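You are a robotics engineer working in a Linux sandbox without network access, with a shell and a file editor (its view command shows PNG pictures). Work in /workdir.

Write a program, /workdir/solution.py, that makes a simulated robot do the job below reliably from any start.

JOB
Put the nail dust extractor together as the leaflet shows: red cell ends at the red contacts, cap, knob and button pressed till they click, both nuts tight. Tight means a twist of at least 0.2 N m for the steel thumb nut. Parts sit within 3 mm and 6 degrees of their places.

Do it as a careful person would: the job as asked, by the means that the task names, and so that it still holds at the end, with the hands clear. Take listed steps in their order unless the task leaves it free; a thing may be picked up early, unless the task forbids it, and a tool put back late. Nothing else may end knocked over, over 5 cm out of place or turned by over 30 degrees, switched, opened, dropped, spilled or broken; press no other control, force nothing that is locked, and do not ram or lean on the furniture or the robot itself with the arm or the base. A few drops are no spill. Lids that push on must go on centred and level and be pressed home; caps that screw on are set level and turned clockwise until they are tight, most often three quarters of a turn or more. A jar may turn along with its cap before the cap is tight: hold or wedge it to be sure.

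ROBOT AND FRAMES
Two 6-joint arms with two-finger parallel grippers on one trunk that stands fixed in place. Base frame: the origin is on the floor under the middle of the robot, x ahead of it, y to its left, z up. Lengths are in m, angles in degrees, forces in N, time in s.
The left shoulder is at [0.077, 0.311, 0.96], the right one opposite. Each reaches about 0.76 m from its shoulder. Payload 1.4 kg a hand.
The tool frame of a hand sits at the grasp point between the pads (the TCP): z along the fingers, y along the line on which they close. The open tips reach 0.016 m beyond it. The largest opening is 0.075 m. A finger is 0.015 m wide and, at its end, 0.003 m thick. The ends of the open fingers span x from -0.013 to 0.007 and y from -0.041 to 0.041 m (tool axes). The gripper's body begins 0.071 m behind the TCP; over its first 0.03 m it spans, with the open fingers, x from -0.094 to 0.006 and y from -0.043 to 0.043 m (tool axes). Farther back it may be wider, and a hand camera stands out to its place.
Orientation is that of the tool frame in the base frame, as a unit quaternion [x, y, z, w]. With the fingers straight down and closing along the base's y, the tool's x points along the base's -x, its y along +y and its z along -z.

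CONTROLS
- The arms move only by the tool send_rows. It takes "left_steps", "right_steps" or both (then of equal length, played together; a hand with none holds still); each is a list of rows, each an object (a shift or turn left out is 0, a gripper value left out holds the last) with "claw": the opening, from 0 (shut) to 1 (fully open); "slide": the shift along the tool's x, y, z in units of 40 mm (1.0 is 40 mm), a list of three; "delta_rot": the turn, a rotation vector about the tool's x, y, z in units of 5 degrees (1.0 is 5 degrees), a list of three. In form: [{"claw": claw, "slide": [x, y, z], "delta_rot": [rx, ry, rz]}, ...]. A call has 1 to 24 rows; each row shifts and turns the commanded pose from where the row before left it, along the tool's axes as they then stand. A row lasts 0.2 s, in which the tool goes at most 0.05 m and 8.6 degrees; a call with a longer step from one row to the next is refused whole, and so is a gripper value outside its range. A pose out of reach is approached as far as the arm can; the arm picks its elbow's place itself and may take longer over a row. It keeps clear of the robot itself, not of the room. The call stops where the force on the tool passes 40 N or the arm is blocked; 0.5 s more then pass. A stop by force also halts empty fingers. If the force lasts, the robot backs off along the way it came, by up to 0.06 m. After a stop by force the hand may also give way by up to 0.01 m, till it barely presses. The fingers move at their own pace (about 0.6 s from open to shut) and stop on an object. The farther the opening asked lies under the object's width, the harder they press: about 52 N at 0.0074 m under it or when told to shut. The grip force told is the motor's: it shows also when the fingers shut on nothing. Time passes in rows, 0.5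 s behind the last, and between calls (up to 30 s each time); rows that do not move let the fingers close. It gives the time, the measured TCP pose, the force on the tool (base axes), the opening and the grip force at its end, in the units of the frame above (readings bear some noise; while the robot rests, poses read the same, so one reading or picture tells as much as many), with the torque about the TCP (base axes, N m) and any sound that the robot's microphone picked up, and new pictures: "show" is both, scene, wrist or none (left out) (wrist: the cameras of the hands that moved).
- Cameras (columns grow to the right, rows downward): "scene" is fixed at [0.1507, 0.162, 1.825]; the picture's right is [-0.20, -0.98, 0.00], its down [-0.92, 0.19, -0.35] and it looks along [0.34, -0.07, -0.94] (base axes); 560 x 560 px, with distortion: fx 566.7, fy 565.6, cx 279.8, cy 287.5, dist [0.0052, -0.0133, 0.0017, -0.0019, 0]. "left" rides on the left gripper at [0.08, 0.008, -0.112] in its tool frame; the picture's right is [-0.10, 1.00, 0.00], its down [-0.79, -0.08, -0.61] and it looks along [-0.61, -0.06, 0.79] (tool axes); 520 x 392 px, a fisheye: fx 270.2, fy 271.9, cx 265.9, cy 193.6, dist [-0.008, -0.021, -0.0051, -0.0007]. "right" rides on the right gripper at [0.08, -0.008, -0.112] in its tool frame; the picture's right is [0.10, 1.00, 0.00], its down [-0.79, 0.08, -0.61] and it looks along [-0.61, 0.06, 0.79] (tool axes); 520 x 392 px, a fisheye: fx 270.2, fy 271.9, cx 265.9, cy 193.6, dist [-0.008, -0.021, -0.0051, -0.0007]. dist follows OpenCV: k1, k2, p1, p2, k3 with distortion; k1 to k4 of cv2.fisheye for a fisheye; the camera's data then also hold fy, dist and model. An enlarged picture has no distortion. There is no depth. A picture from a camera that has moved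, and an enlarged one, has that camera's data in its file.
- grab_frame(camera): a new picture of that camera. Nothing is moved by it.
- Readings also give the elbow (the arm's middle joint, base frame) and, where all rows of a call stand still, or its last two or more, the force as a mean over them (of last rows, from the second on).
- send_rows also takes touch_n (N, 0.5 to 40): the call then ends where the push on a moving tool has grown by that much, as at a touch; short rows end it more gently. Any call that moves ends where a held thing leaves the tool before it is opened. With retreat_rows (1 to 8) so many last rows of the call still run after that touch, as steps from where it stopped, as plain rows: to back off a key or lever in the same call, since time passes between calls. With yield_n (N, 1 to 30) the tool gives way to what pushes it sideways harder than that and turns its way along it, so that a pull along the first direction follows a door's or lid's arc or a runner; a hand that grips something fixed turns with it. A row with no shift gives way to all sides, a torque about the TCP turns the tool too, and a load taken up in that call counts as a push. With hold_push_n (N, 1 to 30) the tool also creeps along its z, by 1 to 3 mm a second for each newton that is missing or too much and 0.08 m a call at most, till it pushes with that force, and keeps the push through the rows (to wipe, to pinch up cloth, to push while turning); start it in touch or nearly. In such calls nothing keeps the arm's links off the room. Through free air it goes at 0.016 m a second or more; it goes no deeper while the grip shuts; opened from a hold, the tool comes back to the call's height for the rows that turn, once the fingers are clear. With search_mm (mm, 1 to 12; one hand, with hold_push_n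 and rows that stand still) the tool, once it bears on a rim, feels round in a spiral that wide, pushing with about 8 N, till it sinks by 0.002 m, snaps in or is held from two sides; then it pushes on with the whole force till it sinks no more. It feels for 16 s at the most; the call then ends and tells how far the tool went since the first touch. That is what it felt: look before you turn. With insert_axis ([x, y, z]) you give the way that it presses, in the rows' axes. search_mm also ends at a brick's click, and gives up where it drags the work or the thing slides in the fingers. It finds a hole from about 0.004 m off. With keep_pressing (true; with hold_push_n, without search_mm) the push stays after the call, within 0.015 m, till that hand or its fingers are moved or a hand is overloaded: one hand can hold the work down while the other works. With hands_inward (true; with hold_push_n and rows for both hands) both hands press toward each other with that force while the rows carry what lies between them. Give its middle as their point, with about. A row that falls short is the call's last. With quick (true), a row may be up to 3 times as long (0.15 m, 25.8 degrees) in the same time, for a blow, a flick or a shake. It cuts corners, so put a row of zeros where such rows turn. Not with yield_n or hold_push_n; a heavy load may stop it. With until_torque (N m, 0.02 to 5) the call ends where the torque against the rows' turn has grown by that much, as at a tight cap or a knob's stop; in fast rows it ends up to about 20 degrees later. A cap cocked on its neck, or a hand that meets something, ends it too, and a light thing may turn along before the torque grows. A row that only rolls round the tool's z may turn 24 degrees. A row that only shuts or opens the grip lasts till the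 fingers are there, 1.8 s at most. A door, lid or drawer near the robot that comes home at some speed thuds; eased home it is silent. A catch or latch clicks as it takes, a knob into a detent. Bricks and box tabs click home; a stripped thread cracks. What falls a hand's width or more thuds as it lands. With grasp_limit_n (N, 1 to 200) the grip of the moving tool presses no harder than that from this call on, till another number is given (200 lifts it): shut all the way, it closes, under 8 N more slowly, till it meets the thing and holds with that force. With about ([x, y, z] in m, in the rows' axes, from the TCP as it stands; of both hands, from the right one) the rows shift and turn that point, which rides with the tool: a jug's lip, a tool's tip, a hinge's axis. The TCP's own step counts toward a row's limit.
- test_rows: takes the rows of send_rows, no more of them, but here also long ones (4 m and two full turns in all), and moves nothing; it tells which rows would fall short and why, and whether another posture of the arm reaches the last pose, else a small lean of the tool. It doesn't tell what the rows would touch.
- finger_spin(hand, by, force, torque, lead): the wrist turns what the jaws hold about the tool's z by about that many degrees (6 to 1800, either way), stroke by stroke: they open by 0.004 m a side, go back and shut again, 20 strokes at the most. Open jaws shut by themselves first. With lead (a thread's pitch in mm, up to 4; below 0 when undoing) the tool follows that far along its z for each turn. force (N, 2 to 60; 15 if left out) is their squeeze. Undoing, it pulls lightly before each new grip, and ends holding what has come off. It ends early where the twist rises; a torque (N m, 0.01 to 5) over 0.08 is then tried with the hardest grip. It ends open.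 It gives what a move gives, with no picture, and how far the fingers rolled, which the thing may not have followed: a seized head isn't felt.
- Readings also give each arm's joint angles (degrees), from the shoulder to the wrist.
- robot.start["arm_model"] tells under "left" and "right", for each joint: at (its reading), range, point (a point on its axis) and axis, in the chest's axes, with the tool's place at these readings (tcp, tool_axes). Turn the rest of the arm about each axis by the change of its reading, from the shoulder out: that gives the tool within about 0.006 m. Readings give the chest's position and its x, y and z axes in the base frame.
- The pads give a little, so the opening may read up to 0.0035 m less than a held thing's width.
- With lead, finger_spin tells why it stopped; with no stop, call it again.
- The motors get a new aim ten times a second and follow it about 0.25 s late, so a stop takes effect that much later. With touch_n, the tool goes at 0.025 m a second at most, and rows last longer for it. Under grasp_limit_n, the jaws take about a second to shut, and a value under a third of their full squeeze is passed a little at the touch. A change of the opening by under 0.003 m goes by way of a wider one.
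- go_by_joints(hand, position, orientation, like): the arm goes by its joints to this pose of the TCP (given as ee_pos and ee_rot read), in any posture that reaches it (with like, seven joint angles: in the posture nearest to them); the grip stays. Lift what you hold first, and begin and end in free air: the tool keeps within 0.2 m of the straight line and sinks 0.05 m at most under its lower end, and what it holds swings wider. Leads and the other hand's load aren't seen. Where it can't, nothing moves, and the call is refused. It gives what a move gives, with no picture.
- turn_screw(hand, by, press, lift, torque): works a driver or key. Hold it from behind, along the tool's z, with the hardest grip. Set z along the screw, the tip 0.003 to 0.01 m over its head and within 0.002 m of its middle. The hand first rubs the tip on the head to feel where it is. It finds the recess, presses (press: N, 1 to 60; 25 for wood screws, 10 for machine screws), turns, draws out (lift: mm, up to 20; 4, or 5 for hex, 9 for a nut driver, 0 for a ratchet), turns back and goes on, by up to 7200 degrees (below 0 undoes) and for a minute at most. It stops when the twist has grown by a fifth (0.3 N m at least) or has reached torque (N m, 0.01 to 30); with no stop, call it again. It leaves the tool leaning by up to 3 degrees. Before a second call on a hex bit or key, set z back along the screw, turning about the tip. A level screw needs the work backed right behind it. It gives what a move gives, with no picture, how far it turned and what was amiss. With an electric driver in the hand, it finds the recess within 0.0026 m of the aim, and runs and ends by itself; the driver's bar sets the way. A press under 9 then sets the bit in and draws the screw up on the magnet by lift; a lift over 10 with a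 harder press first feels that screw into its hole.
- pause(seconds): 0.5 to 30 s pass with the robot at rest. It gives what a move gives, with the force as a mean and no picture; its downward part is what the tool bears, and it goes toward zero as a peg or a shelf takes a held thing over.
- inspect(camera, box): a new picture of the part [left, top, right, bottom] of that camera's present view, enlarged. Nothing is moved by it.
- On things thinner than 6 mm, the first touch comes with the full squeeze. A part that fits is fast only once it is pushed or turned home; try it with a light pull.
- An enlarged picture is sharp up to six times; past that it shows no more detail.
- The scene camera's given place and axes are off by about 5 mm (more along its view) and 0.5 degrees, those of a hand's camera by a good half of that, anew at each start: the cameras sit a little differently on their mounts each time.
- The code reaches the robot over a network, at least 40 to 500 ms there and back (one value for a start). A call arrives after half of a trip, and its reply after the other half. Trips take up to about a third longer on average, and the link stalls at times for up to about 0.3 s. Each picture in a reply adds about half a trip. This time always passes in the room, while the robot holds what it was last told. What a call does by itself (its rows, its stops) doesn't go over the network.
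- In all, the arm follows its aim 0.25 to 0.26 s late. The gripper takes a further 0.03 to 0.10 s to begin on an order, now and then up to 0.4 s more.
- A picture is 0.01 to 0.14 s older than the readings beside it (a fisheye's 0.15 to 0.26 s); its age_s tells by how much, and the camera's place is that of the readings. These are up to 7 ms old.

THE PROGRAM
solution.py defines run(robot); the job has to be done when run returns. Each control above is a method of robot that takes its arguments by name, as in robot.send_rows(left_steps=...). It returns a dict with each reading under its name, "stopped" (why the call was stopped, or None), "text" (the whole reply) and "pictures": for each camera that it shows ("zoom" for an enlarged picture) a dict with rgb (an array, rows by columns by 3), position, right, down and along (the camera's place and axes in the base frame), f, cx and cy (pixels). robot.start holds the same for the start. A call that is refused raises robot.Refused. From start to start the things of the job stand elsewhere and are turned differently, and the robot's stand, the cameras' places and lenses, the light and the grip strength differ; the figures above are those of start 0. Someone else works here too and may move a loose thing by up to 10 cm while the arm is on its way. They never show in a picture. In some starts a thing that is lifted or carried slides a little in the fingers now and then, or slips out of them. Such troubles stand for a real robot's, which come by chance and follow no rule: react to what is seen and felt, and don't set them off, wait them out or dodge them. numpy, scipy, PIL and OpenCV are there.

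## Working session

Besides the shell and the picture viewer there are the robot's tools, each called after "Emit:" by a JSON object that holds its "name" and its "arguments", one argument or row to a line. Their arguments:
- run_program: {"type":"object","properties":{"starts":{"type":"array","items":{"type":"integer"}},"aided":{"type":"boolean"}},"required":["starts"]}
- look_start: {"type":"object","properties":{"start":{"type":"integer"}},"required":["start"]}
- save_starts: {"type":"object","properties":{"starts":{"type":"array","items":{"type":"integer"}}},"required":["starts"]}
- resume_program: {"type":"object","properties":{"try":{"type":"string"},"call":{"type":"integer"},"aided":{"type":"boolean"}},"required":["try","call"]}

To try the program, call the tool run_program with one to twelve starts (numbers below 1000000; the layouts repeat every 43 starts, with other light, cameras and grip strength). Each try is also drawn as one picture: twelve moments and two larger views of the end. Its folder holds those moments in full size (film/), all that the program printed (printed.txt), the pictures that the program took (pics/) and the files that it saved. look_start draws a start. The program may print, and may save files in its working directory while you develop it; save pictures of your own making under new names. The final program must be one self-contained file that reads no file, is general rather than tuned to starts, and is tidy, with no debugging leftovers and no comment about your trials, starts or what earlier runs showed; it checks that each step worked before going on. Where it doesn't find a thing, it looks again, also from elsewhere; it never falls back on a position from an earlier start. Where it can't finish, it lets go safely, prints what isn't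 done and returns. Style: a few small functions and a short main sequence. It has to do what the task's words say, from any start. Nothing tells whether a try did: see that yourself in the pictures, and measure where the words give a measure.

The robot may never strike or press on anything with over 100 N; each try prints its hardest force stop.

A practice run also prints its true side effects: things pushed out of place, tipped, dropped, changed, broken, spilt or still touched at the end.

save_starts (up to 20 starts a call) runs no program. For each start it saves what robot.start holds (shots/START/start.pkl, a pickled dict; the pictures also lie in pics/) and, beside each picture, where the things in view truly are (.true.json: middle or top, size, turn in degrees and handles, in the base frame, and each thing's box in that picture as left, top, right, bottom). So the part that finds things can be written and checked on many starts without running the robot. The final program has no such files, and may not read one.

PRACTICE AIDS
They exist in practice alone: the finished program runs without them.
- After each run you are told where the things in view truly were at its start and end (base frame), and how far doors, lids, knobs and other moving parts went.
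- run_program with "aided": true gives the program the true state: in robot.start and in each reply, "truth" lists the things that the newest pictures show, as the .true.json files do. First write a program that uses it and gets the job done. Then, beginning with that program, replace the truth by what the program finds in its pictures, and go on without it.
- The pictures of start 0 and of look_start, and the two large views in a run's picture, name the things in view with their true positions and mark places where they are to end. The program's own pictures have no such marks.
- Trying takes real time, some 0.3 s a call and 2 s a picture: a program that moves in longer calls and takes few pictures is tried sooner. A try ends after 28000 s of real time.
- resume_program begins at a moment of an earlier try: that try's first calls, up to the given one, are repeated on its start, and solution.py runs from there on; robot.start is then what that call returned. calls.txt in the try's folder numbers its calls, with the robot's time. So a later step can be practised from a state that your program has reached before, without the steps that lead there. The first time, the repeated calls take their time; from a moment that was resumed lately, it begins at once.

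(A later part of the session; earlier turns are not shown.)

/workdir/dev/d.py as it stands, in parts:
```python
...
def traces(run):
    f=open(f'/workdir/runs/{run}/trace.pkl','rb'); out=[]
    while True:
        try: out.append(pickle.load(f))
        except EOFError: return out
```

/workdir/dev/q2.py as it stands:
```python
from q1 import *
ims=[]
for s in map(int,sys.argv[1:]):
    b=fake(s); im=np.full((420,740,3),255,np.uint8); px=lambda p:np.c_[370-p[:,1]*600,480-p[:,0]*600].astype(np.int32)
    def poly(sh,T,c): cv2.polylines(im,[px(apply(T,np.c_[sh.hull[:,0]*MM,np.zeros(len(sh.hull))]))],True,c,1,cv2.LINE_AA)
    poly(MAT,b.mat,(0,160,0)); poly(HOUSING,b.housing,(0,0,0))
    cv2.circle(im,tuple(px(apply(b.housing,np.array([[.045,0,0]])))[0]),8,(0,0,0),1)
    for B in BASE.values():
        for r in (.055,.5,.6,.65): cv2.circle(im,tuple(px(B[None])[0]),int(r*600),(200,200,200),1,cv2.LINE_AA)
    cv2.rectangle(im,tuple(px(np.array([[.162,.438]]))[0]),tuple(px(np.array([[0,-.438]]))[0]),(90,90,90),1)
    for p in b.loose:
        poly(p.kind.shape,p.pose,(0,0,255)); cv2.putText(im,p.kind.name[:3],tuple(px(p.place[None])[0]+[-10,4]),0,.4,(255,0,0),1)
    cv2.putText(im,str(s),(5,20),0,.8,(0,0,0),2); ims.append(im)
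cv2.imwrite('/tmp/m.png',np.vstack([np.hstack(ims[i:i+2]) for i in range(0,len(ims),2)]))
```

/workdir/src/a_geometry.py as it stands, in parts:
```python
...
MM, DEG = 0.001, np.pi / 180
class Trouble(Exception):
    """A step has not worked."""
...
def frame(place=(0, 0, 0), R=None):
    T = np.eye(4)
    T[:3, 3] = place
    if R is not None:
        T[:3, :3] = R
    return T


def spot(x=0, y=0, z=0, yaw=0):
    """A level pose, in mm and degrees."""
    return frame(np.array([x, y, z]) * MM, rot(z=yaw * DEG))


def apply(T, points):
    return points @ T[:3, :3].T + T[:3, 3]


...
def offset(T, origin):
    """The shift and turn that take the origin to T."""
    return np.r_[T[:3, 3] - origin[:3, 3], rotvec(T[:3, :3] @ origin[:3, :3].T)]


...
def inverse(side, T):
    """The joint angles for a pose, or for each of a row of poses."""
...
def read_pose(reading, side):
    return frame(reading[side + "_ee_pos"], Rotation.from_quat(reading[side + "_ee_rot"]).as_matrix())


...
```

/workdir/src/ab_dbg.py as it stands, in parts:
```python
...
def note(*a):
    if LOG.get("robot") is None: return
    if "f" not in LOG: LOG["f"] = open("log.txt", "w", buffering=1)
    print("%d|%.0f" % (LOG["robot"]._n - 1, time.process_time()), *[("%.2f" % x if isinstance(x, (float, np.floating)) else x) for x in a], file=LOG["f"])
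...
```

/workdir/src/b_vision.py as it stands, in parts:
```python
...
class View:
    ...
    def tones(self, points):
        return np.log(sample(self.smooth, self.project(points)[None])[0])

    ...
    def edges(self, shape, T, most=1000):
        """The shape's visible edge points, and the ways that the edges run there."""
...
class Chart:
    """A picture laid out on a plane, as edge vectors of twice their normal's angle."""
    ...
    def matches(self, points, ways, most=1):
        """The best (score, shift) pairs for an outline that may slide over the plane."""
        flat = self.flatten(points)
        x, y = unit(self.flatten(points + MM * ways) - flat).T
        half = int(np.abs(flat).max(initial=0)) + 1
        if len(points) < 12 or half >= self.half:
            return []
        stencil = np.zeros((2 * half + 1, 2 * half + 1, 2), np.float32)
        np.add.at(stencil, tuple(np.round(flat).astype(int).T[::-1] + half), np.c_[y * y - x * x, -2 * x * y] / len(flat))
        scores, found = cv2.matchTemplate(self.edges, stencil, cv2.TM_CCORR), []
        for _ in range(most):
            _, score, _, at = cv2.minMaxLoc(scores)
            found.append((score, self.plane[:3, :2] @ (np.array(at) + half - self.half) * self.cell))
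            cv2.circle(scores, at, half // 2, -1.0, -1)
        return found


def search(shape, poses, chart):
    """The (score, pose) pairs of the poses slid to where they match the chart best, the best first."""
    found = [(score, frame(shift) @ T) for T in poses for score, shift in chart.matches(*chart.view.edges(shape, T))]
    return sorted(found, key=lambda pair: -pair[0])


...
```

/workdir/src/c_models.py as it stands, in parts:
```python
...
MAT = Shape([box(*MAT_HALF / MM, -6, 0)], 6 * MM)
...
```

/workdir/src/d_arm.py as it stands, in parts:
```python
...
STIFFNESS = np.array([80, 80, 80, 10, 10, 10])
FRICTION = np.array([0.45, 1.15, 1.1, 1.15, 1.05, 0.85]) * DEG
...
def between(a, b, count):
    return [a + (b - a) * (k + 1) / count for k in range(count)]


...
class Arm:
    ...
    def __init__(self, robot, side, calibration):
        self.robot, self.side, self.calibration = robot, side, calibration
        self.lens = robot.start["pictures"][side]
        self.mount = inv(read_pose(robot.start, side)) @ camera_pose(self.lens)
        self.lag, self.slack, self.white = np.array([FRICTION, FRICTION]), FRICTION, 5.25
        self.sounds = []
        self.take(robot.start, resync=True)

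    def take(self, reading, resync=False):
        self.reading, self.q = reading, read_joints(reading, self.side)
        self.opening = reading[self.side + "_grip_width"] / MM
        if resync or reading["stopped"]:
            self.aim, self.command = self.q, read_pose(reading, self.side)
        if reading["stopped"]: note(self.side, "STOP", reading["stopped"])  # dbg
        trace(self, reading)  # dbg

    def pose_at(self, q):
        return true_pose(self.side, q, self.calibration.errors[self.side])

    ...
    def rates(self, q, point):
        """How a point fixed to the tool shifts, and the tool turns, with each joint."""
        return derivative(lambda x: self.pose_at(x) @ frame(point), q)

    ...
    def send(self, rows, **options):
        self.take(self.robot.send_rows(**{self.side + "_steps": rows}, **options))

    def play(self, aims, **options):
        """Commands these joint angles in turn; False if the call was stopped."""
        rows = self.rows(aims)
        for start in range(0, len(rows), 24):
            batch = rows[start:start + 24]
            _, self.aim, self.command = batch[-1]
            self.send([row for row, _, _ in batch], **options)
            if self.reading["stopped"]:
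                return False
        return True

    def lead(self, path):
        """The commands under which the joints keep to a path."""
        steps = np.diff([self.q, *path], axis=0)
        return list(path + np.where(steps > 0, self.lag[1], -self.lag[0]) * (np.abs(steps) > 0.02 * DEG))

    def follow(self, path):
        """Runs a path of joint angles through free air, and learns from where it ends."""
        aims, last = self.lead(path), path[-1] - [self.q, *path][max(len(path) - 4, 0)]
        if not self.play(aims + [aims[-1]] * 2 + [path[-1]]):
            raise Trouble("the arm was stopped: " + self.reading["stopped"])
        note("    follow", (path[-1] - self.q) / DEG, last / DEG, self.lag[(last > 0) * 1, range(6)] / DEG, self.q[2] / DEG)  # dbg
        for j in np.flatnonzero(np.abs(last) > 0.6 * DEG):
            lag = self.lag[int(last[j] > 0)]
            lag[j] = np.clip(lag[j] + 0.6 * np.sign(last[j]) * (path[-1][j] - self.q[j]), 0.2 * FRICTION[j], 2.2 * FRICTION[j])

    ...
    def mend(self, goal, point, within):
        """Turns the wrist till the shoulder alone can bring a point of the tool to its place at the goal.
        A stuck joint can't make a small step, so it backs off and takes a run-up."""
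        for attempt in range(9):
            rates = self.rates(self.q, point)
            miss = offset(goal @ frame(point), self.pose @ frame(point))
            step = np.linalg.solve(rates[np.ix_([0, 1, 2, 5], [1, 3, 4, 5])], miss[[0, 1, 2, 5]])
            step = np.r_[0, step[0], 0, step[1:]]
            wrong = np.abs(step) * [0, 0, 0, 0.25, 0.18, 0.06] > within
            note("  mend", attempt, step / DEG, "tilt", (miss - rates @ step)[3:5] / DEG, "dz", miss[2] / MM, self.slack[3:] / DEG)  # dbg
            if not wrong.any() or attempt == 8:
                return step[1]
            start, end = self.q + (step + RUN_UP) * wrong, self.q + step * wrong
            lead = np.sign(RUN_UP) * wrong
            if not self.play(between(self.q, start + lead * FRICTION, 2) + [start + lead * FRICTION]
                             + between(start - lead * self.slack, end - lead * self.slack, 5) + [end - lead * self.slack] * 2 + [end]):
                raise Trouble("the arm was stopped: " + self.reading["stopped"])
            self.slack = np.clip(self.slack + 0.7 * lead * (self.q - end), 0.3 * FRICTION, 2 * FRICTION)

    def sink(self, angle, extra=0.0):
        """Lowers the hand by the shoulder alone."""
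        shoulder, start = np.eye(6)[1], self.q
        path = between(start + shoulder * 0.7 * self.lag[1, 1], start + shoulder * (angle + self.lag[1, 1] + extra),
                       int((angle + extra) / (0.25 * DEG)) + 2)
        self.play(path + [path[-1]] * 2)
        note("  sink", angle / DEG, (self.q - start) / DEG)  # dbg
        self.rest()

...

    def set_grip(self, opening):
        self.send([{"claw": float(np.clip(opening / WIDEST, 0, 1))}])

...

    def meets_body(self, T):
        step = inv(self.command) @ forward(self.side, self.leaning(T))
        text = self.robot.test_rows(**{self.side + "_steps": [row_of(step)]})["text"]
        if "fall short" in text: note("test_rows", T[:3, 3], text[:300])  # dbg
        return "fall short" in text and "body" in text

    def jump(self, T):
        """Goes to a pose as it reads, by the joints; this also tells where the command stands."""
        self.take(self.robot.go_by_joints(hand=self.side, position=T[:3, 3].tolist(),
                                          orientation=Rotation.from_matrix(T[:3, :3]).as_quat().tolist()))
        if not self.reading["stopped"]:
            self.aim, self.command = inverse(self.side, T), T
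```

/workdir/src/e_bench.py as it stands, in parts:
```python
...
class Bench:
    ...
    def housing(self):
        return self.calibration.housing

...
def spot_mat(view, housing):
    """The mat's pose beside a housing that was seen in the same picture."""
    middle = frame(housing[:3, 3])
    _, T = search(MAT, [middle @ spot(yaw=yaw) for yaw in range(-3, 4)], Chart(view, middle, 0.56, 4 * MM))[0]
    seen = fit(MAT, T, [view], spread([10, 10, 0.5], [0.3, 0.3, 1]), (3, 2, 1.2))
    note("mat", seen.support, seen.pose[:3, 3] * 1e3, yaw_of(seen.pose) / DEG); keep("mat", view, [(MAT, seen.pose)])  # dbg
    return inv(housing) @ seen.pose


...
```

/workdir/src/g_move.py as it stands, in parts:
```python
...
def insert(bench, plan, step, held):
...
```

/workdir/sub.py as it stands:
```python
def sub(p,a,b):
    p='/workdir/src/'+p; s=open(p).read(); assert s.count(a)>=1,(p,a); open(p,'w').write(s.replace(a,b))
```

View /tmp/m.png

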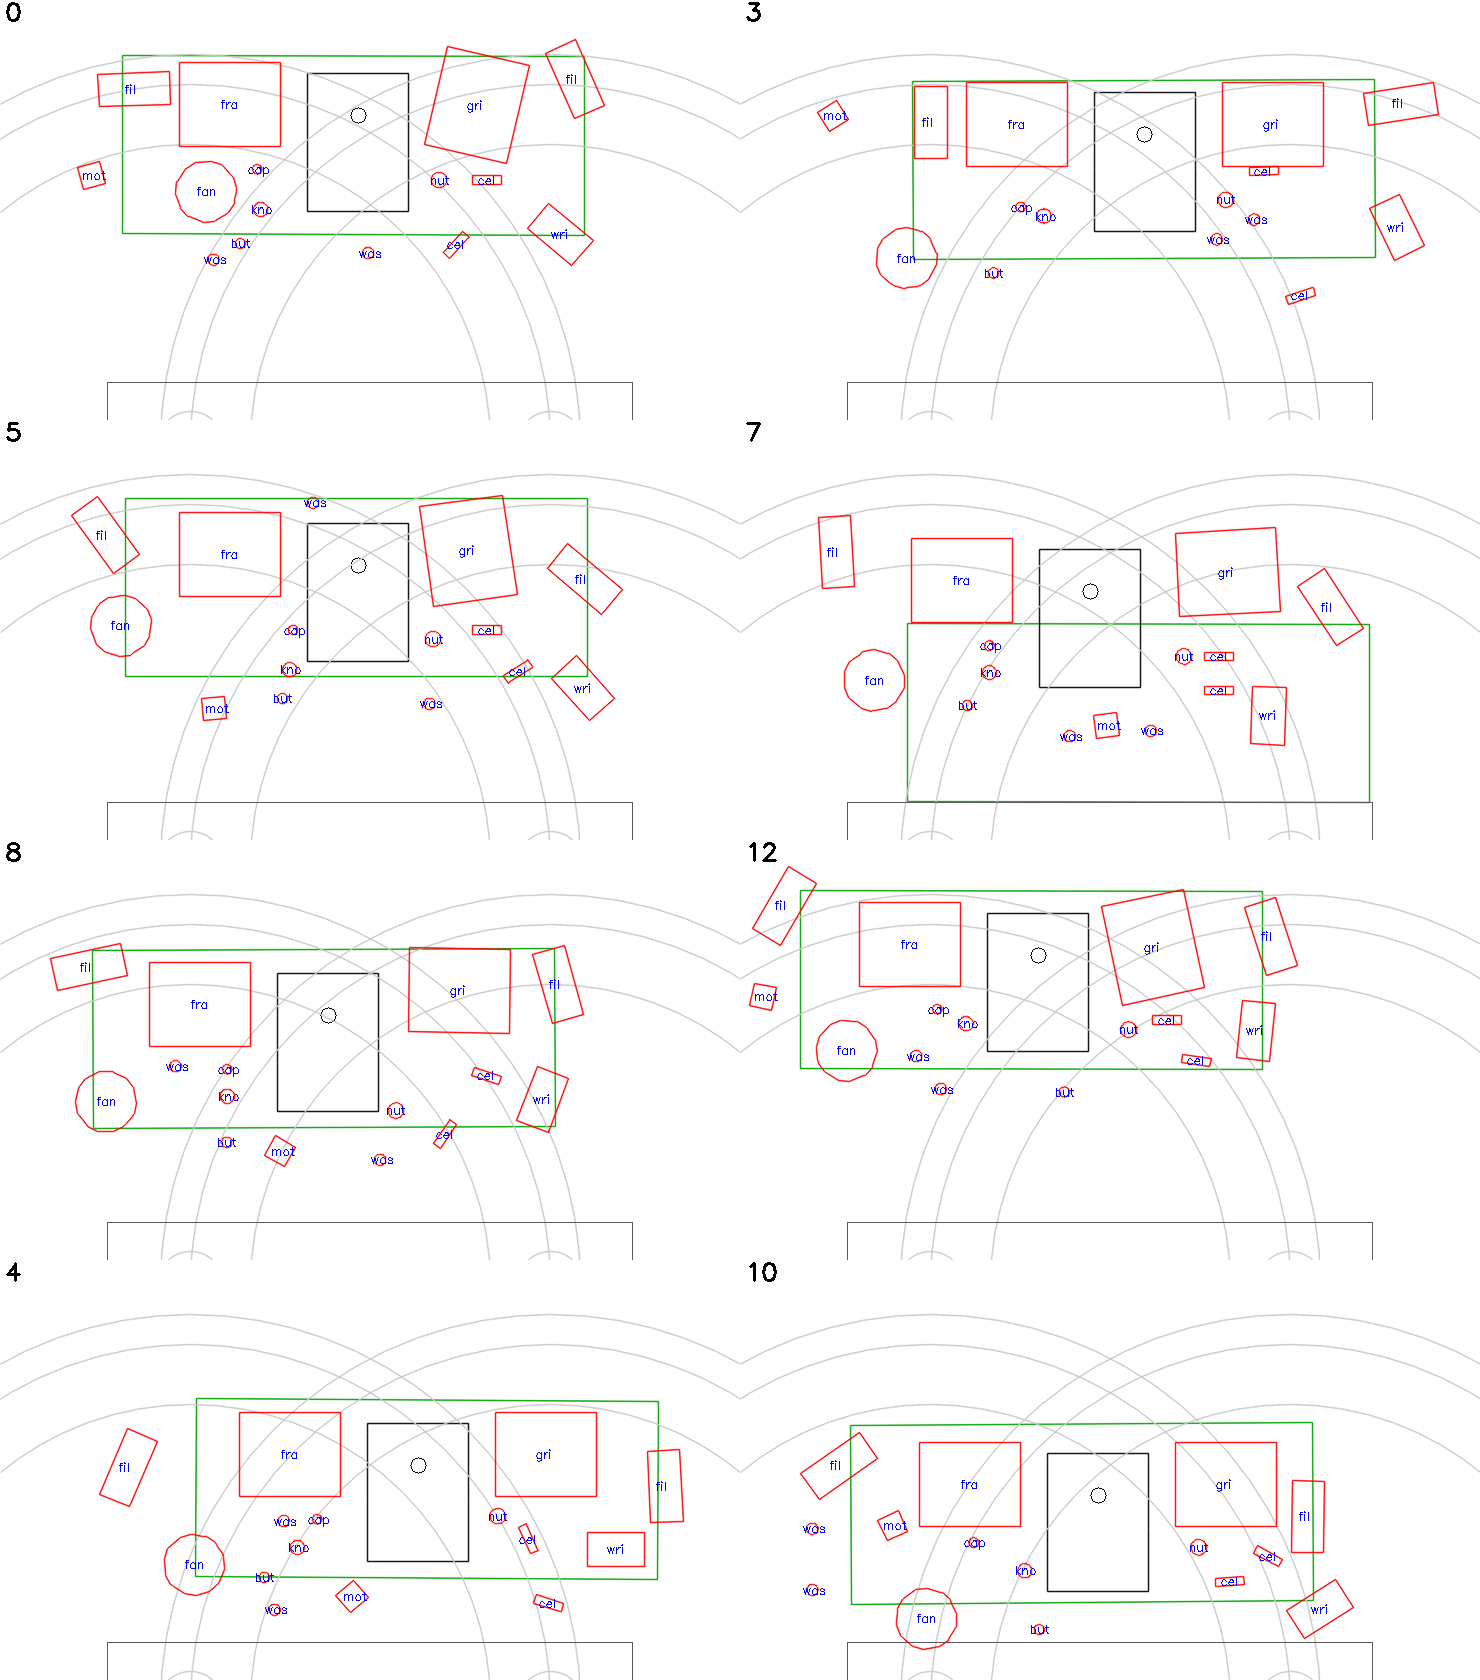

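```bash
cd /workdir
python - <<'E'
from sub import sub
sub('b_vision.py','cv2.circle(scores, at, half // 2, -1.0, -1)','cv2.circle(scores, at, min(half // 2, 12), -1.0, -1)')
sub('b_vision.py','''def search(shape, poses, chart):''','''def search(shape, poses, chart, most=1):''')
sub('b_vision.py','chart.matches(*chart.view.edges(shape, T))]','chart.matches(*chart.view.edges(shape, T), most)]')
sub('e_bench.py','''    middle = frame(housing[:3, 3])
    _, T = search(MAT, [middle @ spot(yaw=yaw) for yaw in range(-3, 4)], Chart(view, middle, 0.56, 4 * MM))[0]
''','''    middle, grid = frame(housing[:3, 3]), np.array(list(product(range(-140, 141, 10), range(-380, 381, 10), [0]))) * MM
    found = search(MAT, [middle @ spot(yaw=yaw) for yaw in range(-2, 3)], Chart(view, middle, 0.56, 4 * MM), 8)
    _, T = max(found, key=lambda pair: pair[0] + np.mean(view.tones(apply(pair[1], grid)) @ [-1, 1, 0] > 0.12))
''')
s=open('src/d_arm.py').read()
a=s.index('    def meets_body('); b=s.index('    def jump(')
s=s[:a]+s[b:]
s=s.replace('''        self.sounds = []
''','''        self.clicks = 0
''')
s=s.replace('''        if resync or reading["stopped"]:
            self.aim, self.command = self.q, read_pose(reading, self.side)
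''','''        self.clicks += "heard: snap" in reading["text"]
        self.halted = reading["stopped"] or ("out of reach" if "approached as far as" in reading["text"] else None)
        if resync or self.halted:
            self.aim, self.command = self.q, read_pose(reading, self.side)
''')
a=s.index('    def play('); b=s.index('    def lead(')
s=s[:a]+'''    def play(self, aims, **options):
        """Commands these joint angles in turn."""
        rows = self.rows(aims)
        for start in range(0, len(rows), 24):
            batch = rows[start:start + 24]
            _, self.aim, self.command = batch[-1]
            self.send([row for row, _, _ in batch], **options)
            if self.halted:
                raise Trouble(f"the {self.side} arm was stopped: {self.halted}")

'''+s[b:]
s=s.replace('''        if not self.play(aims + [aims[-1]] * 2 + [path[-1]]):
            raise Trouble("the arm was stopped: " + self.reading["stopped"])
''','''        self.play(aims + [aims[-1]] * 2 + [path[-1]])
''')
s=s.replace('''            if not self.play(between(self.q, start + lead * FRICTION, 2) + [start + lead * FRICTION]
                             + between(start - lead * self.slack, end - lead * self.slack, 5) + [end - lead * self.slack] * 2 + [end]):
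                raise Trouble("the arm was stopped: " + self.reading["stopped"])
''','''            self.play(between(self.q, start + lead * FRICTION, 2) + [start + lead * FRICTION]
                      + between(start - lead * self.slack, end - lead * self.slack, 5) + [end - lead * self.slack] * 2 + [end])
''')
a=s.index('    def sink('); b=s.index('    def set_grip(')
s=s[:a]+'''    def sink(self, angle):
        """Lowers the hand by the shoulder alone, or lifts it."""
        shoulder, start, lag = np.eye(6)[1], self.q, np.sign(angle) * self.lag[int(angle > 0), 1]
        path = between(start + shoulder * 0.7 * lag, start + shoulder * (angle + lag), int(abs(angle) / (0.25 * DEG)) + 2)
        self.play(path + [path[-1]] * 2)
        note("  sink", angle / DEG, (self.q - start) / DEG)  # dbg
        self.rest()

    def rest(self):
        """Lets the command go to where the arm stands."""
        self.play([self.q])

    def push(self, point, force):
        """Presses a point of the tool straight down."""
        twist = self.rates(self.q, point)[2] * -force / STIFFNESS
        twist += FRICTION * np.clip(twist / FRICTION, -1, 1) * 0.7
        start = self.q
        self.play(between(start, start + twist, int(force / 3) + 3) + [start + twist] * 2)
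        note("  push", force, offset(self.pose @ frame(point), self.pose_at(start) @ frame(point)) * U, self.reading[self.side + "_contact_force"])  # dbg
        self.play(between(self.aim, self.q, 3))

'''+s[b:]
s=s.replace('''        if not self.reading["stopped"]:
            self.aim, self.command = inverse(self.side, T), T''','''        if not self.halted:
            self.aim, self.command = inverse(self.side, T), T''')
open('src/d_arm.py','w').write(s)
E
grep -h -o "out of reach[^\"]\{0,200\}" runs/012_start*/log.txt runs/013_start7/log.txt | sort | uniq -c | sort -rn | head -5; sed -n 1,12p runs/012_start10/calls.txt; grep -n "_n\b" -r /workdir/dev/*.py | head -3; python - <<'E'
import sys; sys.path.insert(0,'/workdir/dev')
from d import *
T=traces('012_start16'); print([t['r']['text'] for t in T if t['n']==196][0])
E
```

```text
      4 out of reach, approached as far as the arm can: row 1 (row 1: the arm would meet the robot's body; short by 0.005 m and 1.0 degrees)
      2 out of reach
      1 out of reach, approached as far as the arm can: row 9 (row 9: the arm would meet the robot's body; short by 0.003 m and 1.0 degrees)
      1 out of reach, approached as far as the arm can: row 4 (row 4: the arm would meet the robot's body; short by 0.009 m and 0.0 degrees)
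      1 out of reach, approached as far as the arm can: row 2 (row 2: the arm would meet the robot's body; short by 0.004 m and 1.0 degrees)
1 1.4 s go_by_joints
2 2.6 s go_by_joints
3 2.7 s inspect
4 5.0 s go_by_joints
5 5.8 s go_by_joints
6 5.9 s inspect
7 8.3 s send_rows
8 11.9 s send_rows
9 12.0 s inspect
10 13.4 s send_rows
11 16.8 s send_rows
12 16.9 s inspect
time_s: 393.0
left_ee_pos: [0.3287, -0.0934, 0.7904]
left_ee_rot: [0.465, 0.882, -0.057, 0.059]
left_contact_force: [1.5, -2.1, 22.3]
left_mean force: [1.71, -3.04, 20.66]
left_moment: [-0.15, -0.19, 0.0]
left_grip_width: 0.0226
left_grasp_force: 60.0
left_joint angles: [54.8, 56.6, 0.0, 63.5, 50.9, 87.3, -0.6]
left_elbow: [0.199, 0.1037, 1.1051]
right_ee_pos: [0.259, -0.3612, 0.9977]
right_ee_rot: [0.127, 0.992, 0.019, 0.003]
right_contact_force: [0.1, -0.4, -0.1]
right_mean force: [0.51, -0.16, 0.0]
right_moment: [0.01, -0.01, -0.07]
right_grip_width: 0.038
right_grasp_force: 0.1
right_joint angles: [-18.0, -4.2, 0.0, 104.6, 79.6, 87.8, -3.4]
right_elbow: [0.0611, -0.3, 1.2231]
left joints allow a turn about the tool's z of: [120.0, -120.0]
chest position: [-0.0001, 0.0001, 0.96]
chest axes: [[1.0, 0.0, 0.0002], [0.0, 1.0, -0.0001], [-0.0002, 0.0001, 1.0]]
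heard: snap
```

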